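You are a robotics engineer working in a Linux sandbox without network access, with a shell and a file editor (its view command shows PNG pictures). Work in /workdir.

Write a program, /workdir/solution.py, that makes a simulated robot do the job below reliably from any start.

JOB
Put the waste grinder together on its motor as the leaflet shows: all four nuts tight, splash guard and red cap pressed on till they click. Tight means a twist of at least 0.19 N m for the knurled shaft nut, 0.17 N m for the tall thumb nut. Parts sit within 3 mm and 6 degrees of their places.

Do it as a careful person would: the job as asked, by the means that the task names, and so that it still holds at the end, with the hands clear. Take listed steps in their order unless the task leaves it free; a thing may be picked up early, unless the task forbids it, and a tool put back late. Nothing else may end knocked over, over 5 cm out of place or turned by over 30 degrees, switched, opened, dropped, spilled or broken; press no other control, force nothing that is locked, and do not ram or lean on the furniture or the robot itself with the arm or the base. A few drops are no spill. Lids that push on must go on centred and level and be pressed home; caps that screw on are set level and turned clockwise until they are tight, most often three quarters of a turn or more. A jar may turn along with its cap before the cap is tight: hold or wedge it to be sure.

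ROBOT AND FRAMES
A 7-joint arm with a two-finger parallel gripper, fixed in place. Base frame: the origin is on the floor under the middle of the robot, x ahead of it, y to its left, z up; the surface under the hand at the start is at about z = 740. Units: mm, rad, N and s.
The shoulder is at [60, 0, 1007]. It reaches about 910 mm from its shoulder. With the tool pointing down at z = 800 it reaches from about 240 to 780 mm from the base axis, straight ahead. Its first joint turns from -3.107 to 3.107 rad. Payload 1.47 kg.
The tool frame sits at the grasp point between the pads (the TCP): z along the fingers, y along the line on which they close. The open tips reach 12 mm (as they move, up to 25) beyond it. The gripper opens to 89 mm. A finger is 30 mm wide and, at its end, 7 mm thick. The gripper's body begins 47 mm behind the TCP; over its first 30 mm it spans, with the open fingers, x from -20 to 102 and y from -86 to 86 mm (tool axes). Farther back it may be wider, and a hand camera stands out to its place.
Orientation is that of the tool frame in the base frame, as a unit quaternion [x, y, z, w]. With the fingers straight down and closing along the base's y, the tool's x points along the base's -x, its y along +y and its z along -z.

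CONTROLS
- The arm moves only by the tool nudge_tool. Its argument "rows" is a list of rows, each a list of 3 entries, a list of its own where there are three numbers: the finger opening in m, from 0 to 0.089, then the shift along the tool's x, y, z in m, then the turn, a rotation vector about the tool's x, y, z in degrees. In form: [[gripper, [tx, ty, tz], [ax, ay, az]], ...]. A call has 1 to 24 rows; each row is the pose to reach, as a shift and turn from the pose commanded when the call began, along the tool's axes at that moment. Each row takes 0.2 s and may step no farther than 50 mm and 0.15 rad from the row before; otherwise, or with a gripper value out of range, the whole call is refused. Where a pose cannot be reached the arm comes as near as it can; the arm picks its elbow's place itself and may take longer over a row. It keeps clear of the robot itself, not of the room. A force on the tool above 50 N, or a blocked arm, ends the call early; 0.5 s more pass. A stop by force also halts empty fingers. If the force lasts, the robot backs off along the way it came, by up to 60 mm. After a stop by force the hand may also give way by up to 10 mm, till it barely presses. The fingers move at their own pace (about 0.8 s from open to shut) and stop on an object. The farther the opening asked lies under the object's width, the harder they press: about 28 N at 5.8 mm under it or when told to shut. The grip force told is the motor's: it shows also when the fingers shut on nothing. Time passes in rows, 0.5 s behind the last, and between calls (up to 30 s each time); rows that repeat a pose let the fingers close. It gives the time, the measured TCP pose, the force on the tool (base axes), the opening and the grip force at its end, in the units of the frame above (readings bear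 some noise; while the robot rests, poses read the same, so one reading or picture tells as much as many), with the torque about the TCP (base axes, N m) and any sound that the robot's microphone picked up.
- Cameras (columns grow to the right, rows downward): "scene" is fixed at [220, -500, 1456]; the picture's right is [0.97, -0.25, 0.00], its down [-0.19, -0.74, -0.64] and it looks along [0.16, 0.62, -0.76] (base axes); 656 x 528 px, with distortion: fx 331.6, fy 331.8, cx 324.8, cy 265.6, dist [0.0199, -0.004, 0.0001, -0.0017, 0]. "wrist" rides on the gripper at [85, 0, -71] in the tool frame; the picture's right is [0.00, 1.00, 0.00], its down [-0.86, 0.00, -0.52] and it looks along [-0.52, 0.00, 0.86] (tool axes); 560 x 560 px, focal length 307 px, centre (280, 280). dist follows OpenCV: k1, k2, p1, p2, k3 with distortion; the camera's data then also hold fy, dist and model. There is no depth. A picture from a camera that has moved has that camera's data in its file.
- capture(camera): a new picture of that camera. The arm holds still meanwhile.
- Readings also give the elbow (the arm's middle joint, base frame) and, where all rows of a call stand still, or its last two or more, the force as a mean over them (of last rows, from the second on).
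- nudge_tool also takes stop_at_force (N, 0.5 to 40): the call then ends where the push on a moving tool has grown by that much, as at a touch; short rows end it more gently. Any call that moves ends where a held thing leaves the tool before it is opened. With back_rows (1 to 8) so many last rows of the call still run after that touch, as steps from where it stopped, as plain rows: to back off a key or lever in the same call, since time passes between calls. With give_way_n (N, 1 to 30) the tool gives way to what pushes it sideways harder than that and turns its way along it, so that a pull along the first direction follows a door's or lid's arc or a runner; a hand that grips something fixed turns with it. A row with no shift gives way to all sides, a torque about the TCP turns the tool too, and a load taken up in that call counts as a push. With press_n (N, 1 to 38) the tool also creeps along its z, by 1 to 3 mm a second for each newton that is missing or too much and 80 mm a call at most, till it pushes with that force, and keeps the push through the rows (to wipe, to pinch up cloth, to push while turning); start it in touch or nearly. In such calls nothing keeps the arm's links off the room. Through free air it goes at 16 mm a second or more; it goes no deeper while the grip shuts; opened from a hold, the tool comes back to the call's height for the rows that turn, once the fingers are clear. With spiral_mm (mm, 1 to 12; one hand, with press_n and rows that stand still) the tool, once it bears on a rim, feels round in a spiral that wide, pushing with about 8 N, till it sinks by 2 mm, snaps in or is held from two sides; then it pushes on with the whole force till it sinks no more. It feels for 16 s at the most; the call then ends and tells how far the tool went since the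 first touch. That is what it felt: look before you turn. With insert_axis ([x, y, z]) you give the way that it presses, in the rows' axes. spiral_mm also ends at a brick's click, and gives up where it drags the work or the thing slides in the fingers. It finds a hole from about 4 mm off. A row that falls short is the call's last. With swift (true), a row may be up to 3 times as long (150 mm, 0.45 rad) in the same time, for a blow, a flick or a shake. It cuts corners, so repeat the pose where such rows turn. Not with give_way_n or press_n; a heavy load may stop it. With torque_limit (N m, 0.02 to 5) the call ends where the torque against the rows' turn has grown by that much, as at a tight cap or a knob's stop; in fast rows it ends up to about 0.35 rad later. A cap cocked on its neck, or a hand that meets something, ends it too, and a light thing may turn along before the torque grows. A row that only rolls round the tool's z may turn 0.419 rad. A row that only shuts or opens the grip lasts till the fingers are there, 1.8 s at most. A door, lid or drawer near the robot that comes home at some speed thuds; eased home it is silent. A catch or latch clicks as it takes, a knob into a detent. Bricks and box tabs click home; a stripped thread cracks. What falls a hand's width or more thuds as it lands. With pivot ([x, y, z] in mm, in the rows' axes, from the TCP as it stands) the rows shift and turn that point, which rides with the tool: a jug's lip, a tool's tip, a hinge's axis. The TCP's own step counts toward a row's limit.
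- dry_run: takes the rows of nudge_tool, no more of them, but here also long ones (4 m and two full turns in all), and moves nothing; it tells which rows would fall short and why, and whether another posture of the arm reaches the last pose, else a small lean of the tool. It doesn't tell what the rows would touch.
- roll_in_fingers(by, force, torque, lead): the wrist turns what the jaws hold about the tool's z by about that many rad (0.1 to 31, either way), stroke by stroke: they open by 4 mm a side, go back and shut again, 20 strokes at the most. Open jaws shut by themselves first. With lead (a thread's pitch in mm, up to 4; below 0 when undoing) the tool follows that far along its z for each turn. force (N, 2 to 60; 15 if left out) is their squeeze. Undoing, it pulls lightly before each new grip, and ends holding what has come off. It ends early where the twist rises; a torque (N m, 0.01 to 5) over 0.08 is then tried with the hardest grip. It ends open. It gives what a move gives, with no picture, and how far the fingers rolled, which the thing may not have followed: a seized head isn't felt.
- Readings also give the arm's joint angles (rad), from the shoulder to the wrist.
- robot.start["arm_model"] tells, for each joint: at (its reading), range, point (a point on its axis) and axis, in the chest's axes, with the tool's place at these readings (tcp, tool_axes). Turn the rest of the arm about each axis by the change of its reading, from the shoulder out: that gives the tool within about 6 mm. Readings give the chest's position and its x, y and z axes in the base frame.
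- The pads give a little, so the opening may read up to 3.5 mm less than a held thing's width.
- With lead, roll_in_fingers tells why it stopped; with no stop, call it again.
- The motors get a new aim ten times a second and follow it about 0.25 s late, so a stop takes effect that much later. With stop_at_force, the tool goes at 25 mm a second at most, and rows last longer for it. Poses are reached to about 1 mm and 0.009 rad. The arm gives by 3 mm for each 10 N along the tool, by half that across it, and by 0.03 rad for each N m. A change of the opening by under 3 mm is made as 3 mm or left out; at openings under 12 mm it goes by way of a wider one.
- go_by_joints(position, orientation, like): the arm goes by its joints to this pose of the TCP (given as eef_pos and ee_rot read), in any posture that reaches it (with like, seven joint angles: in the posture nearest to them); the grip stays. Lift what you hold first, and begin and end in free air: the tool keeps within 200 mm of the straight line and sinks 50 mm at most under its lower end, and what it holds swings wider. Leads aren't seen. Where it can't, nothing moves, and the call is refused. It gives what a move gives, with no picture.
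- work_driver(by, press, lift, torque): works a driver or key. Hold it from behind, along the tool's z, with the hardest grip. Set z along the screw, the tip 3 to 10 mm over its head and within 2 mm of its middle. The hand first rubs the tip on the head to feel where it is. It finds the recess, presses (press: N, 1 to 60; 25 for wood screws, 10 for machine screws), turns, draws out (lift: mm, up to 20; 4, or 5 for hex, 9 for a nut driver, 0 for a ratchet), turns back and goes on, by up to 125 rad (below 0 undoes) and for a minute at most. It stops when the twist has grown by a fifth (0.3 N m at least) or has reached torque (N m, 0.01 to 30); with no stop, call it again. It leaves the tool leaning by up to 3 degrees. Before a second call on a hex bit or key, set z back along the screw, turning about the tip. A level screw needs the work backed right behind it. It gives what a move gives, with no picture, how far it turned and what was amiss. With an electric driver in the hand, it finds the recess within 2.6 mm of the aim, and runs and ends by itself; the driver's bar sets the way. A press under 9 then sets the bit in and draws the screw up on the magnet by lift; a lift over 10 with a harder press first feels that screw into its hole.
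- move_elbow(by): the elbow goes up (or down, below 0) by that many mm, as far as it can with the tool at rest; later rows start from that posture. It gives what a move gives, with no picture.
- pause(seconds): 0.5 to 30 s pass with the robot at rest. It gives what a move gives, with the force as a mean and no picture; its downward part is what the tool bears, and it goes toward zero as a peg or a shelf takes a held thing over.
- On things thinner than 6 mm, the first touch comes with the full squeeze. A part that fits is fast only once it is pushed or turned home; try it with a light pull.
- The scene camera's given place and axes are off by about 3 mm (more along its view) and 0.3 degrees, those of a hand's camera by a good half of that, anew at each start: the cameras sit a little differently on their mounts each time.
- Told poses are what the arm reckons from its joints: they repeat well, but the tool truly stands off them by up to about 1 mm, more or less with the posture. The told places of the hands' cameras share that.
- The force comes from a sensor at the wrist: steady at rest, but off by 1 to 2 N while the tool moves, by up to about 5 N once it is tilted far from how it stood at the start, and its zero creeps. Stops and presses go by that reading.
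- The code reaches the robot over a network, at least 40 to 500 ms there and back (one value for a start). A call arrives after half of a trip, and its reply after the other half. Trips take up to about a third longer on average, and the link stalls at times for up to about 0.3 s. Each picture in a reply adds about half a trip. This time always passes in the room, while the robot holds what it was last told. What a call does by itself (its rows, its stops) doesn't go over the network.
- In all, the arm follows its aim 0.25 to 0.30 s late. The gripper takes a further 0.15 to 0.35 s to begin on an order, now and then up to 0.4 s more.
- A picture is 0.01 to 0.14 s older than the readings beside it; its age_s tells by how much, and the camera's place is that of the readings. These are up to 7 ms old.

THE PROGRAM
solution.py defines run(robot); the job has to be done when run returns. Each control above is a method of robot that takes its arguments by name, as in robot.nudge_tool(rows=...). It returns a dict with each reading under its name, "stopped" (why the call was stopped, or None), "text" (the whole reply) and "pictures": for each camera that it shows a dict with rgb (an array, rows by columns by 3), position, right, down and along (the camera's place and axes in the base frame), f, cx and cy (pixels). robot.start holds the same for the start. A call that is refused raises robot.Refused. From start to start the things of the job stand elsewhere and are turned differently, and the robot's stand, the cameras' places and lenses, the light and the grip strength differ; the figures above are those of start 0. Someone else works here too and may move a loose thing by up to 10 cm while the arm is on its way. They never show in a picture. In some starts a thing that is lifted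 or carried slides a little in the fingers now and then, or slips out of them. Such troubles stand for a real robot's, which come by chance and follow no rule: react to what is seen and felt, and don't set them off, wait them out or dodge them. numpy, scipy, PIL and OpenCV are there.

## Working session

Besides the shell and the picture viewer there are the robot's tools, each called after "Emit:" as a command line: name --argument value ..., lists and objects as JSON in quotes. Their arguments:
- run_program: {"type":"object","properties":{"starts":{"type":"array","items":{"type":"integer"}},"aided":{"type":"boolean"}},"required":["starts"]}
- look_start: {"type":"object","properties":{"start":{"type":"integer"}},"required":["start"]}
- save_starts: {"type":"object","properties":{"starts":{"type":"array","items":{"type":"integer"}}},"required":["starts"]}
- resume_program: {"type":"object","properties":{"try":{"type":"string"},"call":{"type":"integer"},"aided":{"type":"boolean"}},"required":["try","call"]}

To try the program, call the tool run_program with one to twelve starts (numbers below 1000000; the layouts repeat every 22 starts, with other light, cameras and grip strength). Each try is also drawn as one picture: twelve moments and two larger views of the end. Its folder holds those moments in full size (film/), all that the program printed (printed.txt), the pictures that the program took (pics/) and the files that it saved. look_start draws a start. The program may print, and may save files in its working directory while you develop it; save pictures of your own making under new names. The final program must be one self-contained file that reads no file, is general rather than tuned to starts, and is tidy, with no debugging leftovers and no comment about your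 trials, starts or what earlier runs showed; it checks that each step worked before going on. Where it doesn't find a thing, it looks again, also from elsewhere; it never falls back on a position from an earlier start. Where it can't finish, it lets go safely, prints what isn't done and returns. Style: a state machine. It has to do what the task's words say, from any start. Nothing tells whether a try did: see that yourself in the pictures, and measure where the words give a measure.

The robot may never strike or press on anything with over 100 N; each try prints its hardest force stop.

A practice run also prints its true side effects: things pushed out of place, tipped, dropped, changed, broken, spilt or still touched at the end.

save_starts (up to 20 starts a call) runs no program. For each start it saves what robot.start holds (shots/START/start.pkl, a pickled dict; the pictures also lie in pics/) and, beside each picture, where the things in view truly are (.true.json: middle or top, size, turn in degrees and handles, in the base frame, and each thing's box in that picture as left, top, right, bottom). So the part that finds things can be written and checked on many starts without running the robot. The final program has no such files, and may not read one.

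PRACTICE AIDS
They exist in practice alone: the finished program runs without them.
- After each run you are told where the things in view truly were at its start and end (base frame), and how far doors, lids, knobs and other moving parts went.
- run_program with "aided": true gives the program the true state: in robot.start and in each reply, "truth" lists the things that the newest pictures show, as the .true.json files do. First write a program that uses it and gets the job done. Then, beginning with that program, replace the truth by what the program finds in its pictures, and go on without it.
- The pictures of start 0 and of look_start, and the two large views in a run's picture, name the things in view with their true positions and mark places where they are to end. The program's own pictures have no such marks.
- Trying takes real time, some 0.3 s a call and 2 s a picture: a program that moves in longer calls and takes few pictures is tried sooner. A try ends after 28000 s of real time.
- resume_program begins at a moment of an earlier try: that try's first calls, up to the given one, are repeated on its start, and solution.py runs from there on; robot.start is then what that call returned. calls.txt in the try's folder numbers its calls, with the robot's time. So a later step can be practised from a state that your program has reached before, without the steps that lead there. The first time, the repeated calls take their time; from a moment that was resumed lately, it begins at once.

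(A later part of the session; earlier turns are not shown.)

```bash
cd /workdir && cat src/50_plan.py src/60_hand.py
```

```text
# ---------------------------------------------------------------- planning grips

@dataclass
class Hold:
    """How a kind is gripped: the pads meet it at `level`, `aside` from its axis, and reach `bite` lower.

    The fingers come down `gap` wider than its `width`, rolled by `roll` round its axis, plumb or on a `slant`,
    and go to the opening `shut`. It stays true in them if they lean by `lean` at most; it may be `play` narrower.
    """
    width: float
    level: float
    bite: float
    gap: float = 16.0
    aside: float = 0.0
    shut: float = 0.0
    roll: float = 0.0
    slant: bool = False
    lean: float = 1.0
    play: float = 4.0
    cost: float = 0.0


HOLDS = {
    "seal": Hold(29, 5.5, 3.5, shut=25.5), "spacer": Hold(22, 6, 4), "plate": Hold(26, 11.5, 5, 12),
    "lug": Hold(16, 6.5, 4.5, 14), "shaft nut": Hold(25.6, 10, 6), "ring": Hold(5, 39, 13, 17, 54.5, lean=0.15),
    "hopper": Hold(79, 75, 6.5, 10), "thumb nut": Hold(25, 48, 5), "guard": Hold(29, 9, 6, 14, 30.5),
    "cap": Hold(22, 12, 6.5),
}
LYING_HOLDS = [Hold(25, 46.8, 9.5)] + [Hold(25, 46.8, 5, 11, roll=roll) for roll in (0, 0.26, -0.26)]
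NUT_BY_SHANK = Hold(14, 24, 4.5, cost=4)
NUT_BY_ENDS = Hold(53.6, 26.8, 7, 12, cost=6)
LUG_BY_ENDS = Hold(24.6, 6.5, 4.5, 14, 4.3, cost=3)
LUG_ANYHOW = Hold(26, 6.5, 4.5, 16, play=14, cost=10)
GUARD_PRESS = Hold(70, 14.7, 0.01, 0)
LEANS = np.radians([0, 8, -8, 16, -16, 23, -23, 30, -30, 38])
ALL_LEANS = np.radians(np.arange(-46, 61, 2))
TURNING_LEANS = np.radians([28, -28, 36, -36, 44, -44, 52, 60])
RISES = np.array([0, 8, 17, 27, 40, 55, 75, 100, 125, 150, 175, 200, 230])
RELEASE_GAP = 10.0
COSTLY = 32.0


def ways_to_hold(thing, thorough):
    """Each hold for the thing, with the headings, side steps and leans at which it applies."""
    hold, along, across = HOLDS[thing.kind], thing.heading + circle(2), thing.heading + TURN / 4
    leans = ALL_LEANS if thorough else LEANS[np.abs(LEANS) < hold.lean]
    if thing.overturned:
        tube = thing.solids[0]
        height = (thing.pose @ shift(z=tube.high / 2))[2, 3] - TABLE
        hold = replace(hold, width=min(hold.width, 2 * tube.radius), level=tube.high / 2, bite=min(7, height - 1.2))
        headings = circle(12) if thing.inverted and thing.kind in ROUND else along
        return [(hold, headings, [0], each) for each in (TURNING_LEANS, leans)]
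    if thing.lying:
        ways = [(hold, along, [0], leans) for hold in LYING_HOLDS]
        return ways + [(NUT_BY_SHANK, along, [0], leans), (NUT_BY_ENDS, across + circle(2), [0], leans)] * thorough
    if thing.kind == "lug":
        ways = [(hold, along, [0], leans), (LUG_BY_ENDS, [across], [-LUG_BY_ENDS.aside], leans),
                (LUG_BY_ENDS, [across + math.pi], [LUG_BY_ENDS.aside], leans)]
        return ways + [(LUG_ANYHOW, circle(36), [-3, 0, 3], leans)] * thorough
    if thorough:
        return [(replace(hold, gap=10, slant=slant, cost=3 * slant), circle(180), {hold.aside, -hold.aside}, leans)
                for slant in (False, True)]
    return [(hold, thing.heading + circle(24), {hold.aside, -hold.aside}, leans)]


def grips(thing, hold, headings, asides, leans):
    """Tool poses that take the thing, upright or leaning on a corner of the pads."""
    heading, lean, aside = (each.ravel() for each in np.meshgrid(headings, leans, list(asides)))
    slope, side = np.tan(np.abs(lean)) + 1e-9, np.where(lean < 0, -1, 1)
    behind = (np.minimum(30 * np.cos(lean), hold.bite / slope) - hold.bite * slope) / 2
    corner = shift(*(thing.pose @ shift(z=hold.level))[:3, 3]) @ rz(heading) @ shift(-side * behind, aside, -hold.bite)
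    tools = corner @ facing(0, lean) @ shift(15 * side, 0, -tip_reach(hold.width))
    return thing.pose @ rz(hold.roll) @ inv(thing.pose) @ tools


def distrust(tools, mishaps):
    """The cost of being like the tool poses at which something went wrong."""
    cost = np.zeros(tools.shape[:-2])
    for mishap in mishaps:
        step = inv(mishap) @ tools
        near = np.linalg.norm(step[..., :3, 3], axis=-1) < 30
        cost += 6 * near * step[..., 1, 1] ** 20 * (1 + step[..., 2, 2] ** 60)
    return cost


def effort(tools, opening, obstacles, straight, sweep=0.0, slant=False):
    """The cost of coming down to each tool pose: infinite where the arm can't, more where it leans or is cramped.

    The last `straight` mm must be plumb, and there must be room to turn by `sweep` either way.
    """
    shape, tools = tools.shape[:-2], tools.reshape(-1, 4, 4)
    _, first, back = np.unique(np.round(tools[:, :3] * [20, 20, 20, 1]).reshape(-1, 12) + 0.0, True, True, axis=0)
    tools, balls = tools[first], hand_balls(opening)
    joints, wrist, good = posture(tools)
    good &= posture(shift(z=straight) @ tools)[2] & (tools[:, 2, 2] < -0.1)
    lean, roll = np.arccos(np.clip(-tools[:, 2, 2], -1, 1)), np.abs(joints[:, 6])
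    stretch = np.exp((np.minimum(np.linalg.norm(wrist, axis=-1), 700) - STRETCH) / 12)
    strain = 4 * lean + stretch + 0.3 * joints[:, 4] ** 2 + 0.1 * roll ** 2 + 6 * (roll > 2.98)
    rough, cost = np.full((2, len(tools)), np.inf)
    rough[good] = strain[good] + cramp(clearances(tools[good], joints[good], balls, obstacles))
    best = np.argsort(rough)[:min(500, np.isfinite(rough).sum())]
    ways = raised(tools[best, None], RISES, slant)
    for angle in (sweep, -sweep) if sweep else ():
        ways = np.concatenate([ways, turned(tools[best], (tools[best] @ shift(z=20))[:, :3, 3], angle)[:, None]], 1)
    way_joints, _, reached = posture(ways)
    smooth = reached.all(1) & np.all(np.abs(way_joints - joints[best, None]) < 1.5, (1, 2))
    cost[best] = np.where(smooth, strain[best] + cramp(clearances(ways, way_joints, balls, obstacles).min(1)), np.inf)
    return cost[back.ravel()].reshape(shape)


def cramp(rooms):
    """The cost of leaving so little room to the obstacles; the first of them is the table."""
    return np.where(rooms.min(-1) > 1, (8 * np.exp(-np.maximum(rooms[..., 1:], 0) / 4)).sum(-1), np.inf)


# ---------------------------------------------------------------- the leaflet

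@dataclass
class Step:
    """A kind's seats in the frame of what it goes `on`; it comes down plumb from `drop` mm above them.

    It first bears `proud` mm over its seat, and is left to rest, screwed to a `twist` (N m) or pressed till it clicks.
    """
    kind: str
    on: str
    seats: np.ndarray
    drop: float
    proud: float = 0.0
    twist: float = 0.0
    clicks: bool = False


ANY_TURN = rz(circle(24))
PLATE_LEAD = 0.05  # The shaft nut takes the plate along a little as it gets tight.
LEAFLET = [
    Step("seal", "motor", shift(z=FLOOR) @ ANY_TURN, 55),
    Step("spacer", "motor", shift(z=112) @ ANY_TURN, 45),
    Step("plate", "motor", shift(z=122) @ rz(TURN / 4 + PLATE_LEAD + circle(2)), 35),
    *[Step("lug", "plate", rz([side]) @ shift(PIN_CIRCLE, 0, 3), 22) for side in circle(2)],
    Step("shaft nut", "motor", shift(z=138) @ ANY_TURN, 22, 7.5, twist=0.19),
    Step("ring", "motor", shift(z=FLOOR) @ ANY_TURN, 55),
    Step("hopper", "motor", shift(z=[RIM]), 48),
    *[Step("thumb nut", "motor", shift(x, y, 120) @ ANY_TURN, 27, 7.5, twist=0.17) for x, y in STUDS],
    Step("guard", "hopper", shift(z=72.6) @ ANY_TURN, 20, 1.0, clicks=True),
    Step("cap", "hopper", shift(-INLET_CIRCLE, 0, 58.7) @ ANY_TURN, 22, 1.3, clicks=True),
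]
STAND_UP = Step("thumb nut", "holder", (PEGS[:, None] @ ANY_TURN).reshape(-1, 4, 4), 24)


@dataclass
class Move:
    """A part's way from where it is to a goal."""
    thing: Thing
    step: Step
    hold: Hold
    tool: np.ndarray
    goal: np.ndarray
    cost: float


def cheapest(moves):
    return min(filter(None, moves), key=lambda move: move.cost, default=None)


def plan_move(thing, step, goals, obstacles, mishaps, extras=0.0):
    """The cheapest grip and goal, of goals that cost `extras` more; None if no grip serves both ends.

    A round part that is upside down is laid on the side that faces away from the hand.
    """
    moves, aside, spins = [], step.on == "table", thing.inverted and thing.kind in ROUND
    for hold, *choices in ways_to_hold(thing, aside):
        tools = grips(thing, hold, *choices)
        taking = effort(tools, hold.width + hold.gap, obstacles + [thing], 15, slant=hold.slant)
        taking += distrust(tools, mishaps) + hold.cost
        best = [k for k in np.argsort(taking)[:24 if aside else None] if np.isfinite(taking[k])]
        if best:
            grasps = inv(thing.pose) @ tools[best, None]
            spun = goals @ rz(-np.arctan2(grasps[..., 1, 2], grasps[..., 0, 2]) * spins)
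            ends = spun @ grasps
            putting = effort(ends, min(hold.width + RELEASE_GAP, 89), obstacles, step.drop, 0.4 * bool(step.twist))
            costs = taking[best, None] + putting + distrust(ends, mishaps) + extras
            grip, goal = np.unravel_index(costs.argmin(), costs.shape)
            moves.append(Move(thing, step, hold, tools[best[grip]], spun[grip, goal], costs[grip, goal]))
    return cheapest(move for move in moves if move.cost < COSTLY)


def rests_for(thing):
    """How the thing may be left on the table, and at what cost.

    An overturned one is turned back by a quarter turn, or so far that it tips the rest of the way, if there is room.
    """
    if not thing.overturned:
        return np.array([LYING if thing.lying else LEVEL]), np.zeros(1)
    angles = np.linspace(0, TURN / 4, 31)
    poses = np.array([tipped(thing.kind, TURN / 4 * thing.inverted + angle) for angle in angles])
    balance = np.argmax([Thing(thing.kind, pose).bounds[0][2] for pose in poses])
    short, drops = [0, round(0.3 * balance), round(0.6 * balance), -1], np.array([[2.5], [6]])
    return (shift(z=drops) @ poses[short]).reshape(-1, 4, 4), (12 * angles[short] + 0.3 * drops).ravel()


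def free_places(thing, bench, obstacles, heading):
    """Roomy places on the table within easy reach, in all turns, and their costs.

    `heading` is the handiest turn; a part that is left overturned needs room for a leaning hand instead.
    """
    size = thing.bounds[1]
    spots = bench @ shift(*(each.ravel() for each in np.meshgrid(np.arange(size - 225, 130, 15), np.arange(-320, 260, 15))))
    points = spots[:, :3, 3]
    room = np.min([other.distance(points + [0, 0, 6]) for other in obstacles], 0) - size
    merit = (np.minimum(room, 40) + 0.3 * np.minimum(np.linalg.norm(points - bench[:3, 3], axis=1), 190)
             - 0.08 * np.abs(np.linalg.norm((points - SHOULDER)[:, :2], axis=1) - 480))
    chosen = [k for k in np.argsort(-merit) if room[k] > 8][:24:6]
    turns, (rests, costs) = circle(24), rests_for(thing)
    places = shift(*points[chosen].T)[:, None] @ rz(heading + turns)
    unhandy = 4 * np.abs(wrap(turns))[:, None] * (thing.reclining or thing.kind not in ROUND)
    if thing.overturned:
        next_grips = places[:, :, None] @ shift(z=32) @ facing(circle(2), np.radians([-44, 44]))
        awkward = np.minimum(effort(next_grips, 45, obstacles, 15).min(-1, keepdims=True), 14) - 4
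        unhandy = np.where(rests[:, 2, 2] < 0.1, awkward, 0.25 * unhandy)
    goals = places[:, :, None] @ rests
    return goals.reshape(-1, 4, 4), (unhandy + costs - 0.1 * merit[chosen, None, None]).ravel()


# ---------------------------------------------------------------- moving about

WAY_MARKS = 17


def drawn_back(tool):
    """The pose, nearer to the shoulder and higher."""
    out = (tool[:3, 3] - SHOULDER) * [1, 1, 0]
    step = unit(out) * (400 - np.linalg.norm(out)) + [0, 0, max(1070 - tool[2, 3], 0)]
    return shift(*step) @ tool


class Mover:
    """Moves the hand, and what it holds, clear of the things that are known."""

    def __init__(self, robot):
        self.arm = Arm(robot)
        self.loose, self.built, self.room = [], [], []
        self.held, self.slant = None, False

    @property
    def obstacles(self):
        return self.loose + self.built + self.room

    def carried(self):
        """The held part, in the base frame."""
        return replace(self.held, pose=self.arm.pose @ self.held.pose)

    def balls(self):
        load = self.held.skin if self.held else np.zeros((0, 3))
        return np.vstack([hand_balls(self.arm.opening), np.c_[load, np.zeros(len(load))]])

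    def headroom(self, tool):
        """How far the tool must rise to pass over everything."""
        sky = max([TABLE + SHAFT_TOP] + [thing.skin[:, 2].max() for thing in self.built]) + 30
        return max(sky - lowest(tool, self.balls()), 0)

    def climb(self, tool, start, end, **options):
        """Goes up or down over a tool pose, from one height over it to another."""
        heights = np.linspace(start, end, 2 + int(abs(end - start) / 25))
        return self.arm.trace(raised(tool, heights[1:], self.slant), **options)

    def lift(self):
        for _ in range(3):
            height = self.headroom(self.arm.aim)
            if height < 3 or not self.climb(self.arm.aim, 0, height):
                return
            if self.held:
                break
        raise Trouble(f"stopped while lifting: {self.arm.stopped}")

    def room_on(self, route):
        """How much room a way by the joints leaves, up to what is enough."""
        marks = [self.arm.joints, *posture(np.array(route))[0]]
        joints = np.vstack([np.linspace(a, b, 25) for a, b in zip(marks, marks[1:])])
        rooms = clearances(chain(joints)[2], joints, self.balls(), self.obstacles).min(1)
        return min(rooms.min(), 12, rooms[0] - 1, rooms[-1] - 1)

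    def travel(self, pose):
        """Lifts the hand and takes it to a pose in free air."""
        self.lift()
        self.slant = False
        first, last = drawn_back(self.arm.aim), drawn_back(pose)
        for mark in max([pose], [first, pose], [last, pose], [first, last, pose], key=self.room_on):
            joints = np.array([posture(self.arm.aim)[0], posture(mark)[0]])
            legs = 1 + int(abs(joints[1, 0] - joints[0, 0]) / 0.9)
            for leg in [*chain(np.linspace(*joints, legs + 1)[1:-1])[2], mark]:
                self.arm.swing(leg, gently=bool(self.held))

    def arrive(self, tool, height, slant=False):
        """Takes the hand over a tool pose, no lower than `height`; returns how high over it the hand is."""
        height = max(height, self.headroom(tool))
        self.travel(raised(tool, height, slant))
        self.slant = slant
        return height

    def low_way(self, height, end):
        """The level way toward a pose at a height over the hand, as far as there is room on it and above it."""
        balls, start = self.balls(), raised(self.arm.aim, height, self.slant)
        way = chain(np.linspace(*posture(np.array([start, end]))[0], WAY_MARKS))[2]
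        lows = lowest(way, balls)
        way = shift(z=lows[0] - lows) @ way
        above = raised(way[:, None], RISES)
        joints, _, good = posture(above)
        good &= clearances(above, joints, balls, self.obstacles).min(-1) > 12
        return way[:np.argmin(np.r_[good.all(1) & posture(way)[2], False])]

    def convey(self, tool, height):
        """Like `arrive`, but keeps the held part low over the table for as much of the way as it can."""
        if self.carried().skin[:, 2].min() < TABLE + 20:
            ways = {low: self.low_way(low, raised(tool, height)) for low in (30, 50, 70)}
            low = max(ways, key=lambda low: len(ways[low]) - low / 25 + 9 * (len(ways[low]) == WAY_MARKS))
            if len(ways[low]) > 2:
                if self.climb(self.arm.aim, 0, low):
                    raise Trouble(f"stopped while lifting: {self.arm.stopped}")
                self.slant = False
                for mark in ways[low][:0:-4][::-1]:
                    self.arm.swing(mark, gently=True)
                if len(ways[low]) == WAY_MARKS:
                    return max(self.arm.aim[2, 3] - tool[2, 3], height)
        return self.arrive(tool, height)
```

```bash
cd /workdir && cat src/70_look.py; cat dev/log.py; cat dev/aid.py
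```

```text
# ---------------------------------------------------------------- looking round

LOOKOUTS = np.array([(-220, -140), (-80, -360), (-80, -300), (0, -220), (0, -60),
                     (-160, 20), (-160, 220), (-80, 220), (0, 220)])


def moved_by(before, after):
    """The farthest that any point of a thing has moved."""
    return np.linalg.norm(after.skin - before.skin, axis=1).max()


class Looker(Mover):
    """Finds the bench and keeps track of the things on it."""

    def __init__(self, robot):
        super().__init__(robot)
        self.bench, self.rounds, self.strays, self.handled = None, 0, [], set()
        self.built = [Thing("motor", shift(z=TABLE))]

    @property
    def motor(self):
        return self.built[0]

    def place_motor(self, pose):
        """Takes note of where the motor is, with all that is on it."""
        change = pose @ inv(self.motor.pose)
        for thing in self.built + self.strays:
            thing.pose = change @ thing.pose

    def others(self, thing):
        return [other for other in self.obstacles if other is not thing]

    def lacking(self, kind):
        return STOCK[kind] - sum(thing.kind == kind for thing in self.loose + self.built)

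    def draw_in(self):
        """Brings the hand away from the robot's mast and over its foot, where no wall is; returns that place."""
        tool = turned(self.arm.pose, SHOULDER, max(outward(self.arm.pose[:3, 3]) - 1, 0))
        home = shift(*SHOULDER) @ rz(outward(tool[:3, 3])) @ shift(200, 0, 230)
        self.arm.trace([tool, shift(*(home - tool)[:3, 3]) @ tool])
        return home

    def spot_motor(self, home):
        """Looks outward for the motor; tells whether it shows."""
        def in_reach(thing):
            return 250 < apart(thing.pose, shift(*SHOULDER)) < 850

        found = []
        for heading in (2.85, 2.2, -2.2, -2.85):
            self.arm.swing(home @ facing(heading))
            ahead = (home @ shift(300))[:3, 3]
            found += candidates([self.arm.picture()], LOOKS["motor"], ahead, 520, 4, allowed=in_reach)
        found = [each for each in found if each.seen > 300]
        if found:
            self.place_motor(max(found, key=lambda each: each.score).pose)
        return bool(found)

    def measure_motor(self):
        """Measures the motor from three sides, and with it how the camera sits; tells whether that worked."""
        rough = self.motor.pose
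        over = drawn_in(shift(*rough[:2, 3], TABLE + 205) @ facing(outward(rough[:3, 3])))
        views = []
        for roll in (-2.1, 0, 2.1):
            self.travel(over @ rz(roll))
            views.append(self.arm.picture())
        motor, mount = gauge_motor(views, rough)
        if motor.score > FOUND:
            self.place_motor(motor.pose)
            self.arm.mount = mount
        return motor.score > FOUND

    def look_down(self, x, y):
        """A picture from high over a place in the bench frame."""
        place = self.bench @ shift(x, y)
        out = max(apart(place, shift(*SHOULDER)), 380)
        eye = shift(*SHOULDER[:2], TABLE + 390) @ rz(outward(place[:3, 3])) @ shift(out)
        tool = eye @ facing(0, 0.54)
        self.travel(drawn_in(shift(*(eye - tool @ CAMERA)[:3, 3]) @ tool))
        return self.arm.picture()

    def look_round(self):
        """Pictures of the whole bench, each time from other places."""
        aside = min(self.rounds, 1) * 45 * np.array([math.cos(2.4 * self.rounds), math.sin(2.4 * self.rounds)])
        self.rounds += 1
        return [self.look_down(x, min(y, LOOKOUTS[:, 1].max())) for x, y in LOOKOUTS + aside]

    def vacant(self, thing, mounted=False):
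        """Whether the thing would lie on the bench, and not in a known one; if `mounted`, not in one of its kind."""
        middle = thing.bounds[0][None]
        x, y, _ = apply(inv(self.bench), middle)[0]
        others = [other for other in self.loose + self.built if other.kind == thing.kind or not mounted]
        if thing.overturned and min(other.distance(thing.skin).min() for other in others) < -2:
            return False
        return -262 < x < 320 and -385 < y < 330 and all(
            other.distance(middle)[0] > 4.5 * (other.kind == "thumb nut") for other in others)

    def discover(self, views, middle, reach):
        """Adds what is lacking and shows in the views: on the table, on a peg or where a stray part was to go."""
        known = list(self.loose)
        for kind in filter(self.lacking, STOCK):
            looks = [LOOKS[kind]] + [look for look in FALLEN if look.kind == kind and kind in self.handled]
            found = [thing for look in looks for thing in candidates(
                views, look, middle, reach, self.lacking(kind) + 3, self.obstacles, self.vacant)]
            if kind == "thumb nut":
                pegs = [peg for thing in self.loose if thing.kind == "holder" for peg in thing.pose @ PEGS]
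                stood = [refit(Thing(kind, peg), views, self.obstacles, 3) for peg in pegs]
                found += [each for each in stood if each.score > FOUND and painted(each, views, NUT_PAINTS)]
            strays = [refit(thing, views, self.obstacles) for thing in self.strays if thing.kind == kind]
            found += [each for each in strays if each.score > min(FOUND, LOOKS[kind].score)]
            for thing in sorted(found, key=lambda each: -each.score):
                if self.lacking(kind) and self.vacant(thing, thing in strays):
                    thing.doubtful = kind in self.handled and kind in (*ROLLERS, *MOUTHS) and thing not in strays
                    self.loose.append(thing)
        for thing in self.loose:
            if thing.reclining and thing not in known:
                thing.pose = refit(thing, views, self.others(thing)).pose

    def gone(self, thing, views):
        """Whether the views show the thing's place well, and the thing isn't there."""
        views = [view for view in views if view.sample(view.free, view.project(thing.skin)).mean() > 0.8]
        if not views:
            return False
        seen = refit(thing, views, self.others(thing))
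        shown = seen.seen > 0.6 * sum(len(view.edges_of(seen)[0]) for view in views)
        return shown and (seen.score < GONE or np.linalg.norm(seen.bounds[0] - thing.bounds[0]) > 9)

    def refresh(self, views, middle, reach):
        """Forgets what is gone and finds what is lacking round a place; tells whether all has stayed as it was."""
        before = self.loose
        self.loose = [thing for thing in before
                      if np.abs(thing.bounds[0] - middle).max() > reach or not self.gone(thing, views)]
        self.discover(views, middle, reach)
        return self.loose == before

    def look_closely(self, thing):
        """Pictures of a small part from all sides that there is room for."""
        views = []
        self.arm.set_jaw(60)
        for side in thing.heading + circle(4):
            headings, leans, heights = np.meshgrid(side + np.array([0, 0.3, -0.3]), LEANS, [50, 75])
            tools = shift(*thing.bounds[0]) @ facing(headings, leans) @ shift(z=-heights)
            costs = effort(tools, 60, self.obstacles, 0) + np.abs(headings - side) + heights / 10
            if costs.min() < COSTLY:
                tool = tools.reshape(-1, 4, 4)[costs.argmin()]
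                self.climb(tool, self.arrive(tool, 0), 0, stop_at_force=8)
                views.append(self.arm.picture())
        return views

    def follow_motor(self, views):
        """Takes note if the motor has been shifted or turned; tells whether it is still about there."""
        top = next((thing for thing in self.built if thing.kind == "hopper"), self.motor)
        seen = fit(top, views, window=5, others=self.others(top))
        if seen.score < FOUND:
            seen = fit_around(top, views, self.others(top), 14)
        if seen.score > FOUND and moved_by(top, seen) > 4:
            self.place_motor(seen.pose @ inv(top.pose) @ self.motor.pose)
        return seen.score > GONE

    def follow_base(self, base, view):
        """Measures anew what a part goes on, unless it shows at a flat angle; returns how that has moved."""
        others = self.others(base) + ([self.carried()] if self.held else [])
        fits = [fit(base, [view], (3, 3, 0.03, 1e-4, 1e-4, 0.04), window, others) for window in (4, 10, 20)]
        if base.kind == "plate":
            fits.append(respin(fits[0], [view], others))
        seen = max(fits, key=lambda each: each.score)
        change = seen.pose @ inv(base.pose)
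        if seen.seen < 60 or view.pose[2, 2] > -0.4:
            return np.eye(4)
        if base.kind in ("motor", "hopper"):
            if seen.score < FOUND or moved_by(base, seen) < 1.5:
                return np.eye(4)
            self.place_motor(change @ self.motor.pose)
        elif seen.score < GONE:
            raise Trouble(f"the {base.kind} is not where it was")
        else:
            base.pose = seen.pose
        return change

    def inspect(self, part):
        """The part as it shows on its seat; from higher up and turned if it doesn't show well."""
        def look():
            views = [self.arm.picture()]
            if part.kind in ROUND:
                return fit(part, views, (2, 2, 0.03, 1e-4, 1e-4, 0.15), 6, self.obstacles)
            return refit(part, views, self.obstacles, 6)

        seen = look()
        if seen.score < GONE + 0.08:
            roll = -math.copysign(1.6, self.arm.joints[6])
            self.arrive(self.arm.aim @ rz(roll), 20)
            seen = max(seen, look(), key=lambda each: each.score)
        return seen

# ---- dev logging (never in the final file)
import pickle,time,traceback
np.set_printoptions(precision=2,suppress=True,linewidth=200)
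LOG=open('log.txt','w'); DEV=dict(n=0,truth=[],ims=[],job=None,view=None,t=0,pics=[])
def log(*a): print(*a,file=LOG,flush=True)
def U(P): return (untwist(P)*[1,1,1,57.3,57.3,57.3]).round(1)
SKIP=('hardest press of base, trunk or arm so far','stops so far','t','eef_pos','ee_rot','contact_force','moment','opening','grasp_force','joint angles','elbow','chest position','chest axes','mean force','joints allow a turn about the tool\'s z of')
_read=Arm.read
def read(s,r):
    _read(s,r); DEV['t']=r['t']
    ex=[l for l in r['text'].splitlines() if l.split(':')[0] not in SKIP and 'truth' not in l[:8] and not l.startswith('picture') and 'as much as was asked' not in l]
    if ex: log('      >',DEV['n'],' | '.join(ex)[:230].replace('the commanded pose is now the measured one',''))
    DEV['n']+=1
    if DEV['n']>1300: raise SystemExit('cap')
    DEV['last']=r
    DEV.setdefault('trace',[]).append((DEV['n']-1,r['t'],s.pose,getattr(s,'aim',s.pose),s.force,s.moment,s.opening,s.squeeze,s.joints))
Arm.read=read
_pic=Arm.picture
def pic(s):
    r=s.robot.capture(camera='wrist'); v=View(r['pictures']['wrist'],s.opening); v.correct(s.mount); DEV['view']=v; j=DEV['job']; DEV['n']+=1; DEV['last']=r; DEV['truth']=r.get('truth') or []
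    DEV['pics'].append(dict(n=DEV['n']-1,state=DEV.get('state'),pic={k:x for k,x in DEV['last']['pictures']['wrist'].items() if k!='rgb'},opening=s.opening,tool=s.pose,mount=s.mount.copy(),truth=DEV['last'].get('truth'),
        things=[(t.kind,t.pose.copy(),w) for w,L in(('loose',j.loose),('built',j.built),('room',j.room)) for t in L],held=j.held and (j.held.kind,j.held.pose.copy()),target=j.move and (j.move.thing.kind,j.move.thing.pose.copy(),j.move.goal.copy(),j.move.step.on)))
    return v
Arm.picture=pic
def terr(t):
    """believed minus true, by the box middle"""
    c=[x for x in DEV['truth'] if NAMES.get(x['name'])==t.kind]
    if not c: return ''
    sk=apply(inv(t.pose),t.skin); mid=apply(t.pose,(sk.max(0)+sk.min(0))[None]/2)[0]
    x=min(c,key=lambda x:np.linalg.norm(mid-x['centre'])); e=mid-x['centre']
    return 'ERR[%.1f %.1f %.1f]'%tuple(e)+(' tilt%d'%x['tilt'] if x.get('tilt') else '')+(' yaw%.1f'%math.degrees(wrap(2*(heading_of(t.pose)-heading_of(from_truth(x).pose)))/2) if t.kind in('lug','plate','hopper','holder','motor') else '')
_fit=fit
def fit(thing,views,*a,**k):
    f=_fit(thing,views,*a,**k); DEV.setdefault('fits',[]).append((thing,f)); return f
def show(things,txt,**k):
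    DEV['ims'].append(label(drawn(DEV['view'],things,others=things,N=200,**k),'%d %s'%(DEV['n']-1,txt)))
def wrapstate(name):
    f=getattr(Job,name)
    def g(s):
        DEV['job']=s; DEV['state']=name; DEV['fits']=[]; n=DEV['n0']=DEV['n']; t0=time.process_time(); a=s.arm; m=s.move; h0=s.held and s.held.pose.copy()
        try: nx=f(s)
        except Exception as e:
            log('%4d %-8s TROUBLE %r open %.1f sq %.1f F'%(n,name,e,a.opening,a.squeeze),a.force); 
            if name in('align','check','grip'): show([x[1] for x in DEV['fits'][-2:]],'TROUBLE')
            raise
        F=DEV['fits']; o=[]
        if name=='find_motor': o=['%.2f'%max(x[1].score for x in F[-9:]),U(s.bench),U(a.mount),terr(s.built[0])]
        if name=='survey': o=[' '.join('%s%d%s'%(t.kind[:3],100*t.score,'L'*t.leaning) for t in s.loose),'lack',[k for k in STOCK if s.lacking(k)]]
        if name=='plan' and nx.__name__ in('approach','size_up'): m=s.move; o=['==',m.thing.kind,'->',m.step.on,'cost %.1f lean %d'%(m.cost,math.degrees(math.asin(m.tool[2,0]))),'j7 %.1f'%posture(m.tool)[0][6],'h%d'%m.hold.cost if m.hold.cost else '']
        if name=='approach':
            G=[x for x in F if x[1].kind==m.thing.kind]; b=max(G[-4:] if m.thing.lying or m.thing.kind=='lug' else G[-2:] if m.thing.kind in('plate','hopper') else G[-1:],key=lambda x:x[1].score,default=None)
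            if b: o=['%.2f/%d off %.1f'%(b[1].score,b[1].seen,moved_by(*b)),terr(b[1]),'top',' '.join('%s%d'%(x[1].kind[:3],100*x[1].score) for x in F if x[1].score<.4 and x[1].seen)[:60]]; show([b[1]],'pre %.2f'%b[1].score)
        if name=='examine':
            b=s.loose[-1]; V=DEV['close']; o=[DEV['closely'].kind,'was tilt %.0f'%math.degrees(tilt_of(DEV['closely'].pose)),'views',len(V),'best %.2f'%max([x[1].score for x in F]+[0]),'|',b.kind,'%.2f tilt %.0f'%(b.score,math.degrees(tilt_of(b.pose))),terr(b)]
            if b.kind in MOUTHS: o+=['mouth',*['%.2f'%mouth_shade(e,V) for e in (b,b.upended())]]
            for v in V: DEV['view']=v; show([b],'exam',size=45)
        if name=='size_up': b=max((x[1] for x in F),key=lambda x:x.score); o=['%.2f/%d'%(b.score,b.seen),U(inv(F[0][0].pose)@b.pose)[[0,1,5]],terr(b)]; show([b],'holder')
        if name=='grip': o=['open %.1f sq %.1f'%(a.opening,a.squeeze),]
        if name=='align':
            o=[terr(Thing(s.held.kind,DEV['pics'][-1]['tool']@s.held.pose))] if F else []
            if F: 
                p0=[p for k,p,w in DEV['pics'][-1]['things'] if k==m.step.on][0]
                b=max((x[1] for x in F),key=lambda x:x.score); o+=['| base %.2f/%d'%(b.score,b.seen),U(inv(p0)@b.pose)[[0,1,5]],terr(b)]
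                show([Thing(s.held.kind,DEV['pics'][-1]['tool']@s.held.pose),b],'align')
        if name=='seat': o=['n%d'%(DEV['n']-n),'over %.1f'%(s.height_over(m.goal)-m.step.proud),'dxy',U(inv(m.goal)@s.carried().pose)[:2],'F',a.force]
        if name=='check': f1=max((x[1] for x in F),key=lambda x:x.score); o=['%.2f/%d'%(f1.score,f1.seen),U(inv(m.goal)@f1.pose)[[0,1,5]],terr(Thing(f1.kind,m.goal))]; show([f1],'check',size=110)
        if name not in('release','carry','screw','push') and not(name=='plan' and not o): log('%4d %-8s'%(n,name),*o,'' if nx is None or name not in('approach',) or nx.__name__=='grip' else 'REPLAN','(%.0fs)'%(time.process_time()-t0) if time.process_time()-t0>4 else '')
        return nx
    g.__name__=name; setattr(Job,name,g)
for name in 'find_motor survey plan examine size_up approach grip swivel carry align seat screw push release check recover give_up finish'.split(): wrapstate(name)
_close=Looker.look_closely
def look_closely(s,t): DEV['closely']=t; DEV['close']=_close(s,t); return DEV['close']
Looker.look_closely=look_closely
_fm=Looker.follow_motor
def follow_motor(s,V):
    P=s.motor.pose.copy(); t0=time.process_time(); r=_fm(s,V); log('     motor %.2f fits %d'%(max(x[1].score for x in DEV['fits'] if x[1].kind in('motor','hopper')),len(DEV['fits'])),U(inv(P)@s.motor.pose)[[0,1,5]],'%.0fs'%(time.process_time()-t0)); return r
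Looker.follow_motor=follow_motor
_tight=Wrench.tighten
def tighten(s):
    n=len(DEV['trace']); r=_tight(s); log('     tighten %.2f turns %.2f range %.1f %.1f'%(r,s.total/TURN,s.first,s.last),'Mz',np.array([x[5][2] for x in DEV['trace'][n+1:]])[:22],'F',s.arm.force,'maxF %.0f'%max(np.hypot(*x[4][:2]) for x in DEV['trace'] if x[0]>DEV['n0'])); return r
Wrench.tighten=tighten
_press=Fitter.press
def press(s):
    n=len(DEV['trace']); r=_press(s); log('     press',r,'Fz',np.array([x[4][2] for x in DEV['trace'][n:]]).round(),'z',np.array([x[2][2,3]-DEV['trace'][n-1][2][2,3] for x in DEV['trace'][n:]]).round(1)); return r
Fitter.press=press
class Spy:
    def __init__(s,r): s.r=r
    def __getattr__(s,k):
        f=getattr(s.r,k)
        if k not in('go_by_joints','move_elbow','nudge_tool'): return f
        def g(**a):
            try: r=f(**a)
            except s.r.Refused as e: log('      > REFUSED',DEV['n'],k,str(e)[:40]); raise
            if k=='move_elbow': log('      > elbow',DEV['n'],DEV['trace'][-1][8][1:3],np.array(r['joint angles'])[1:3])
            elif k=='go_by_joints' and np.abs(np.array(r['joint angles'])-a['like']).max()>.3: log('      > POSTURE',DEV['n'],np.array(a['like']),np.array(r['joint angles']))
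            return r
        return g
_run=run
def run(robot):
    log('BEGIN',time.strftime('%H:%M:%S'))
    try: _run(Spy(robot))
    except Exception: log(traceback.format_exc()); raise
    finally:
        log('END',time.strftime('%H:%M:%S'),'calls',DEV['n'],'t',DEV['t'],'cpu %.0f'%time.process_time())
        if DEV['ims']: sheet(DEV['ims'],'sheet.png',8)
        pickle.dump((DEV['pics'],DEV['trace']),open('rec.pkl','wb'))

NAMES={'grinder motor':'motor','shaft seal':'seal','shaft spacer':'spacer','spinning plate':'plate','swivel lug':'lug','knurled shaft nut':'shaft nut','grind ring':'ring','grinder hopper':'hopper','tall thumb nut':'thumb nut','splash guard':'guard','inlet cap':'cap','nut holder':'holder'}
def from_truth(t):
    k=NAMES.get(t['name'])
    if not k: return None
    yaw=math.radians(t['yaw']); P=shift(t['centre'][0],t['centre'][1],t['foot_top_z'][0] if k!='thumb nut' else t['centre'][2])
    if k=='motor': P=P@rz(yaw+TURN/4)@shift(-14.5)
    elif k=='hopper': P=P@rz(yaw+TURN/4)@shift(-7.5)
    elif k=='lug': P=P@rz(yaw)@shift(-4.5)
    elif k=='thumb nut': P=P@rz(yaw)@ry(math.radians(t['tilt']))@shift(0,0,-26.8)
    else: P=P@rz(yaw)
    return Thing(k,P)
def drawn(view,things,size=None,N=280,others=(),focus=None):
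    uv=[view.project(apply(t.pose,view.edges_of(t,[o for o in others if o is not t])[0])) for t in things]
    allp=np.vstack(uv+[np.zeros((0,2))])
    if size=='all' or not len(allp): c=np.array([280,280]);h=280
    else: c=(allp.max(0)+allp.min(0))/2; h=size or (allp.max(0)-allp.min(0)).max()/2+12
    s=N/2/h; A=np.array([[s,0,N/2-c[0]*s],[0,s,N/2-c[1]*s]])
    im=cv2.warpAffine(view.rgb[...,::-1].copy(),A,(N,N),flags=cv2.INTER_CUBIC); im=(255*(im/255.)**.7).astype(np.uint8)
    for k,U in enumerate(uv):
        for p in U: cv2.circle(im,tuple(map(int,(A@[*p,1])*16)),10,[(0,255,0),(255,0,255),(0,255,255),(255,255,0)][k%4],-1,cv2.LINE_AA,4)
    return im
def sheet(ims,out,cols=5):
    ims=list(ims)
    while len(ims)%cols: ims.append(ims[0]*0)
    cv2.imwrite(out,np.vstack([np.hstack(ims[i:i+cols]) for i in range(0,len(ims),cols)]))
def label(im,s):
    cv2.putText(im,s,(3,13),0,.42,(0,0,0),3); cv2.putText(im,s,(3,13),0,.42,(0,255,255),1); return im
```

```bash
cd /workdir && cat src/80_job.py
```

```text
# ---------------------------------------------------------------- handling a part

NEAR = 35.0
SPIRALS = [3, 5]
SLIDE = 8.0
PITCH = 1.25


class Fitter(Looker):
    """Takes parts, and seats, screws and presses them."""

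    def __init__(self, robot):
        super().__init__(robot)
        self.move = None

    def holding(self):
        return self.arm.squeeze > 2 and -self.move.hold.play < self.arm.opening - self.move.hold.width < 3

    def check_hold(self):
        if not self.holding():
            raise Trouble(f"the {self.move.thing.kind} is not in the fingers")

    def tool_for(self, pose):
        return pose @ inv(self.held.pose)

    def height_over(self, pose):
        return self.carried().pose[2, 3] - pose[2, 3]

    def feel_in(self, width):
        """Presses the part down and feels round with it; tells whether it has sunk or is held from two sides."""
        down = -self.arm.aim[2, :3]
        end = self.arm.follow([self.arm.aim] * 2, press_n=12, spiral_mm=width, insert_axis=down.tolist())
        self.check_hold()
        self.arm.rise(1)
        return "two sides" in str(end)

    def lower(self, touch, spirals, leeway=2.2):
        """Lowers the part till it bears at a pose, feeling round where it is held up; tells whether it got there.

        It may bear up to `leeway` early, as it does when it has slid in the fingers; more, once it is felt to be in.
        """
        rest = self.arm.force[2]
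        for _ in range(7):
            before = self.height_over(touch)
            depth = min(before + 5, lowest(self.arm.aim, hand_balls(self.arm.opening)) - TABLE - 1)
            met = self.arm.rise(-depth, stop_at_force=5) or self.arm.force[2] > rest + 2
            self.check_hold()
            stuck = before - self.height_over(touch) < 1
            if self.height_over(touch) < (leeway if stuck else 2.2):
                return bool(met)
            if stuck:
                if not spirals:
                    break
                leeway, spirals = SLIDE if self.feel_in(spirals[0]) else leeway, spirals[1:]
        return False

    def press(self):
        """Pushes down harder and harder; tells whether the part has clicked."""
        start, clicks, rest = self.arm.aim, self.arm.clicks, self.arm.force[2]
        for depth in np.arange(2, 44, 2):
            blocked = "force" in str(self.arm.follow([shift(z=-depth) @ start]))
            if blocked or self.arm.clicks > clicks or self.arm.force[2] - rest > 35:
                break
        self.arm.move(shift(z=self.arm.pose[2, 3] - start[2, 3]) @ start)
        return self.arm.clicks > clicks

    def let_go(self):
        """Opens the fingers and rises off the part."""
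        self.arm.set_jaw(self.move.hold.width + RELEASE_GAP)
        self.held = None
        self.climb(self.arm.aim, 0, NEAR)


class Wrench:
    """Turns a held nut about its axis, stroke by stroke, and follows it down its thread."""

    def __init__(self, arm, nut, width, step, obstacles):
        self.arm, self.step, self.width, self.gap = arm, step, width, width + RELEASE_GAP
        self.tool, self.centre, self.stride = shift(z=-0.5) @ arm.aim, nut.pose[:3, 3], 0.135
        if tilt_of(self.tool) > math.pi - 0.02:
            self.tool, self.stride = shift(*self.tool[:3, 3]) @ facing(heading_of(self.tool)), 0.39
        self.angle = self.total = 0.0
        self.first, self.last = (self.swing_room(way, obstacles) for way in (-1, 1))
        self.rest_force, self.rest_moment = arm.force, arm.moment

    def swing_room(self, way, obstacles):
        """How far the hand can turn one way round the nut."""
        angles = way * np.linspace(0, 1.35, 11)
        tools = shift(z=[[0], [-self.step.proud]]) @ turned(self.tool, self.centre, angles)
        joints, _, good = posture(tools)
        good &= (np.abs(joints[..., 6]) < 2.95) & (np.abs(joints - joints[:, :1]).max(-1) < 2)
        good &= clearances(tools, joints, hand_balls(self.gap), obstacles).min(-1) > 0.5
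        return angles[max(np.argmin(np.r_[good.all(0), False]) - 1, 2)]

    def pose(self, angle, total):
        return shift(z=-min(PITCH * total / TURN, self.step.proud + 1)) @ turned(self.tool, self.centre, angle)

    def angles_to(self, end):
        return np.linspace(self.angle, end, 1 + math.ceil(abs(end - self.angle) / self.stride + 1e-6))[1:]

    def turn(self, end, **options):
        """Turns the nut till the hand is at an angle; tells whether it was stopped."""
        poses = [self.pose(angle, self.total + angle - self.angle) for angle in self.angles_to(end)]
        stopped = self.arm.follow(poses, **options)
        if stopped:
            end = -heading_of(self.arm.pose @ inv(self.tool))
        self.angle, self.total = end, self.total + end - self.angle
        return bool(stopped)

    def centre_up(self):
        """Shifts the axis of turning toward where the nut pulls the hand."""
        pull = (self.arm.pose - self.arm.aim)[:3, 3] + 0.15 * (self.arm.force - self.rest_force)
        step = np.clip(0.5 * pull, -1.5, 1.5) * [1, 1, 0]
        self.centre, self.tool = self.centre + step, shift(*step) @ self.tool

    def twist(self):
        """The twist about the nut's axis."""
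        lever = (self.arm.pose[:3, 3] - self.centre) / 1000
        return (self.arm.moment - self.rest_moment + np.cross(lever, self.arm.force - self.rest_force))[2]

    def regrip(self, end):
        """Takes the nut anew, with the hand at an angle."""
        self.arm.follow([self.pose(self.angle, self.total)], jaw=self.gap)
        self.arm.follow([self.pose(angle, self.total) for angle in self.angles_to(end)])
        self.angle, self.rest_force, self.rest_moment = end, self.arm.force, self.arm.moment
        self.arm.set_jaw(0)
        if abs(self.arm.opening - self.width) > 4:
            raise Trouble(f"the {self.step.kind} has come off")
        self.centre_up()

    def tighten(self):
        """Turns in small steps till the nut is well tight or the fingers slip on it; returns the twist."""
        self.regrip(self.first)
        twists = [0.0]
        while self.angle < self.last and twists[-1] < self.step.twist + 0.1 and min(twists[-8:]) < self.step.twist:
            self.turn(self.angle + 0.05)
            twists.append(self.twist())
        return twists[-1]

    def run_home(self):
        """Screws the nut down and tells whether it has become tight; if not, it screws the nut off again."""
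        self.arm.move(self.tool)
        thread, snags = self.step.proud / PITCH * TURN, 0
        while self.total < thread + 3 * TURN and snags < 4:
            if not self.turn(self.last, torque_limit=0.13):
                self.centre_up()
            elif self.total > 0.7 * thread and self.tighten() > self.step.twist:
                return True
            else:
                snags += 1
            self.regrip(self.first)
        for _ in range(math.ceil((min(self.total, thread + TURN) + 1) / (self.last - self.first))):
            self.regrip(self.last)
            self.turn(self.first)
        return False


# ---------------------------------------------------------------- the job

PATIENCE = 30


class Job(Fitter):
    """The state machine: each state returns the next one."""

    def __init__(self, robot):
        super().__init__(robot)
        self.todo, self.tries, self.mishaps = list(LEAFLET), 0, []
        self.located = self.surveyed = False

    def run(self):
        state = self.find_motor
        while state:
            try:
                state = state()
            except (Trouble, self.arm.robot.Refused) as trouble:
                print(f"Trouble: {trouble}")
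                self.tries += 1
                state = self.recover if self.tries <= PATIENCE else self.give_up

    def base(self, step):
        """The thing that the step's part goes on."""
        return next((thing for thing in self.built + self.loose if thing.kind == step.on), None)

    def find_motor(self):
        self.lift()
        home = self.draw_in()
        for turn in (0, 0.5, -0.25):
            if self.spot_motor(turned(home, SHOULDER, turn)) and self.measure_motor():
                if self.bench is None:
                    self.bench, self.room = self.motor.pose, [Thing("room", self.motor.pose)]
                self.located = True
                return self.survey
        raise Trouble("the motor is not to be seen")

    def survey(self):
        views = []
        for _ in range(2):
            views += self.look_round()
            if not self.follow_motor(views):
                self.located = False
                raise Trouble("the motor is not where it was")
            if len(self.room) == 1:
                leaflet = find_leaflet(views, self.bench)
                self.room += [leaflet, Thing("easel", leaflet.pose)]
            self.refresh(views, (self.bench @ shift(30, -30))[:3, 3], 440)
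            if not any(map(self.lacking, STOCK)):
                break
        self.surveyed = True
        return self.plan

    def plan(self):
        if not self.todo:
            return self.finish
        self.tries += 1
        if self.tries > PATIENCE:
            return self.give_up
        if not self.surveyed and any(map(self.lacking, STOCK)):
            return self.survey
        if any(thing.doubtful for thing in self.loose):
            return self.examine
        step = self.todo[0]
        things = [thing for thing in self.loose if thing.kind == step.kind]
        upright = [thing for thing in things if not thing.lying and not thing.inverted]
        self.move = (cheapest(self.way_aside(thing) for thing in self.loose if thing.leaning)
                     or cheapest(self.way_to(thing, step) for thing in upright)
                     or cheapest(self.way_to(thing, STAND_UP) for thing in things if thing.reclining)
                     or cheapest(map(self.way_aside, things))
                     or cheapest(self.way_aside(other) for thing in things for other in self.crowding(thing)))
        if not self.move:
            self.loose, self.mishaps = [thing for thing in self.loose if thing not in things], []
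            raise Trouble(f"no way to take the {step.kind}" if things else f"no {step.kind} is to be seen")
        return self.size_up if self.move.step is STAND_UP else self.approach

    def way_to(self, thing, step):
        """A move to one of the step's seats that is free."""
        base, others = self.base(step), self.others(thing)
        seats = [seat for seat in (base.pose @ step.seats if base else ())
                 if all(apart(seat, other.pose) > 8 for other in others if other.kind == thing.kind)]
        if step.twist and seats and apart(seats[0], thing.pose) < 8:
            seats = [min(seats, key=lambda seat: abs(heading_of(inv(seat) @ thing.pose)))]
        return plan_move(thing, step, np.array(seats), others, self.mishaps) if seats else None

    def way_aside(self, thing, without=None):
        """A move to a roomy place on the table, where the part can be taken as its step needs."""
        step = next(step for step in self.todo if step.kind == thing.kind)
        base = self.base(step) or self.motor
        heading = outward(thing.pose[:3, 3]) + math.pi if thing.kind in ROUND else heading_of(base.pose @ step.seats[0])
        others = [other for other in self.others(thing) if other is not without]
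        goals, extras = free_places(thing, self.bench, others, heading)
        return plan_move(thing, Step(thing.kind, "table", goals, 20), goals, others, self.mishaps, extras)

    def crowding(self, thing):
        """The parts but for which the thing could be taken, or else those right beside it."""
        gaps = {other: other.distance(thing.skin).min() for other in self.loose
                if other is not thing and other.kind != "holder"}
        return ([other for other in gaps if gaps[other] < 80 and self.way_aside(thing, other)]
                or [other for other in gaps if gaps[other] < 25])

    def examine(self):
        """Finds out which way up a small part has landed."""
        thing = next(thing for thing in self.loose if thing.doubtful)
        views = self.look_closely(thing)
        self.loose.remove(thing)
        seen = fit_rest(thing, views, self.obstacles) if views else replace(thing, doubtful=False)
        self.loose += [seen] * (seen.score > GONE + 0.12)
        self.surveyed = False
        return self.plan

    def size_up(self):
        """Measures the holder from above, since the hand won't see it well with a nut held upright."""
        holder = self.base(STAND_UP)
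        tool = drawn_in(shift(*holder.pose[:2, 3], TABLE + 110) @ facing(outward(holder.pose[:3, 3])))
        self.climb(tool, self.arrive(tool, 0), 0)
        self.move.goal = self.follow_base(holder, self.arm.picture()) @ self.move.goal
        return self.approach

    def approach(self):
        move, arm = self.move, self.arm
        arm.set_jaw(move.hold.width + move.hold.gap)
        height = self.arrive(move.tool, NEAR, move.hold.slant)
        views = [arm.picture()]
        self.surveyed = False
        if not self.refresh(views, move.thing.bounds[0], 160):
            return self.plan
        if self.climb(move.tool, height, NEAR, stop_at_force=8):
            raise Trouble(f"something is in the way over the {move.thing.kind}")
        views.append(arm.picture())
        seen = refit(move.thing, views if move.thing.lying else views[-1:], self.others(move.thing), 8)
        if seen.score < GONE or np.linalg.norm(seen.bounds[0] - move.thing.bounds[0]) > 12:
            self.loose.remove(move.thing)
            return self.plan
        off, move.tool = moved_by(move.thing, seen), seen.pose @ inv(move.thing.pose) @ move.tool
        move.thing.pose = seen.pose
        return self.grip if off < 5 else self.plan

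    def grip(self):
        move, arm = self.move, self.arm
        self.climb(move.tool, NEAR, 15, stop_at_force=6) or arm.move(move.tool, stop_at_force=6)
        if arm.pose[2, 3] > move.tool[2, 3] + 2:
            raise Trouble(f"the fingers met something by the {move.thing.kind}")
        arm.set_jaw(move.hold.shut)
        self.check_hold()
        self.loose.remove(move.thing)
        pose = inv(arm.pose) @ move.thing.pose
        pose[1, 3] = (inv(move.tool) @ move.thing.pose)[1, 3]
        self.held = Thing(move.thing.kind, pose)
        self.strays = [Thing(move.thing.kind, shift(z=move.step.proud) @ move.goal)] * (move.step.on != "table")
        self.handled.add(move.thing.kind)
        if move.step.twist and apart(move.thing.pose, move.goal) < 8:
            return self.screw
        mounted = np.linalg.norm((move.goal - move.thing.pose)[:3, 3]) < 3
        return self.swivel if mounted and move.thing.kind in ("plate", "lug") else self.carry

    def swivel(self):
        """Turns a part that sits askew on its pin or shaft."""
        part, goal = self.carried(), self.move.goal
        self.arm.move(turned(self.arm.aim, part.pose[:3, 3], wrap(part.heading - heading_of(goal))))
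        return self.release

    def carry(self):
        move, arm = self.move, self.arm
        tool = self.tool_for(move.goal)
        height = self.convey(tool, move.step.drop)
        self.check_hold()
        if self.climb(tool, height, move.step.drop, stop_at_force=8):
            raise Trouble(f"the {move.thing.kind} met something on its way down")
        return self.align

    def align(self):
        move, arm = self.move, self.arm
        if self.base(move.step):
            move.goal = self.follow_base(self.base(move.step), arm.picture()) @ move.goal
        arm.move(shift(z=move.step.drop) @ self.tool_for(move.goal))
        self.check_hold()
        return self.seat

    def seat(self):
        step, clicks = self.move.step, self.arm.clicks
        spirals = [] if step.on == "table" else SPIRALS
        seated = self.lower(shift(z=step.proud) @ self.move.goal, spirals, 2.2 if step.twist else 6.5)
        if step.clicks and self.arm.clicks > clicks:
            return self.release
        if step.kind == "shaft nut" and self.height_over(self.move.goal) < step.proud - 3.5:
            self.held, self.move.thing = self.held.upended(), self.move.thing.upended()
            raise Trouble("the shaft nut slides over its thread, so it is upside down")
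        if spirals and not seated:
            raise Trouble(f"the {step.kind} does not go onto its seat")
        return self.screw if step.twist else self.push if step.clicks else self.release

    def screw(self):
        move = self.move
        slid = self.height_over(move.goal) - move.step.proud
        if slid > 2.2:
            self.arm.set_jaw(move.hold.width + RELEASE_GAP)
            self.arm.rise(-slid)
            self.arm.set_jaw(0)
            self.check_hold()
        if not Wrench(self.arm, self.carried(), move.hold.width, move.step, self.obstacles).run_home():
            raise Trouble(f"the {move.thing.kind} does not get tight")
        return self.release

    def push(self):
        move, arm = self.move, self.arm
        if move.hold.aside:
            self.let_go()
            lid = Thing(move.thing.kind, move.goal)
            tools = grips(lid, GUARD_PRESS, circle(24), [0], LEANS)
            tool = tools[effort(tools, GUARD_PRESS.width, self.obstacles, 15).argmin()]
            arm.set_jaw(GUARD_PRESS.width)
            self.climb(tool, self.arrive(tool, 15), 10)
            arm.move(shift(z=-3) @ tool, stop_at_force=5)
        if not self.press():
            raise Trouble(f"the {move.thing.kind} does not click")
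        return self.release

    def release(self):
        if self.held:
            self.let_go()
        else:
            self.arm.rise(NEAR)
        if self.move.thing.overturned:
            self.loose.append(Thing(self.move.thing.kind, self.move.goal, doubtful=True).settled())
            self.move = None
            return self.plan
        return self.tick_off if self.move.step.twist or self.move.step.clicks else self.check

    def check(self):
        """Looks at a part that was left to rest; if it is askew or beside its seat, it will be set again."""
        part = Thing(self.move.thing.kind, self.move.goal)
        seen = self.inspect(part)
        if seen.score < GONE:
            raise Trouble(f"the {part.kind} is not where it was put")
        askew = part.kind not in ROUND and (abs(wrap(seen.heading - part.heading)) > 0.055 or apart(seen.pose, part.pose) > 4)
        if self.move.step is self.todo[0] and not (askew and self.tries < PATIENCE / 2):
            return self.tick_off
        self.loose.append(seen)
        self.move, self.strays = None, []
        return self.plan

    def tick_off(self):
        self.built.append(Thing(self.todo.pop(0).kind, self.move.goal))
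        self.move, self.strays, self.mishaps, self.tries = None, [], [], 0
        return self.plan

    def recover(self):
        if self.held and self.holding():
            self.mishaps.append(self.tool_for(self.move.goal))
            self.put_back()
        elif self.move:
            self.mishaps.append(self.move.tool)
        self.held = self.move = None
        if self.arm.squeeze > 2:
            self.arm.set_jaw(self.arm.opening + RELEASE_GAP)
        return self.survey if self.located else self.find_motor

    def put_back(self):
        """Sets the held part down where it was taken; a nut that has caught on its thread stays there."""
        thing = self.move.thing
        if self.move.step.twist and (apart(thing.pose, self.move.goal) < 8 or self.arm.rise(12, stop_at_force=8)):
            self.let_go()
            return
        tool = self.tool_for(thing.pose)
        self.climb(tool, self.arrive(tool, 20, self.move.hold.slant), 20, stop_at_force=8)
        self.arm.move(shift(z=3) @ tool, stop_at_force=5)
        self.lower(thing.pose, SPIRALS if thing.skin[:, 2].min() > TABLE + 5 else [])
        self.let_go()
        self.loose.append(thing)

    def give_up(self):
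        for way in (self.recover, self.set_down, self.lift):
            try:
                way()
            except (Trouble, self.arm.robot.Refused) as trouble:
                print(f"Trouble: {trouble}")
        print("Not done: " + ", ".join(step.kind for step in self.todo))

    def set_down(self):
        """Lets a part that is still held down onto whatever is under it."""
        if self.held:
            self.arm.rise(TABLE - self.carried().skin[:, 2].min() - 3, stop_at_force=4)
            self.let_go()

    def finish(self):
        self.lift()
        print("The grinder is together.")


def run(robot):
    Job(robot).run()
```

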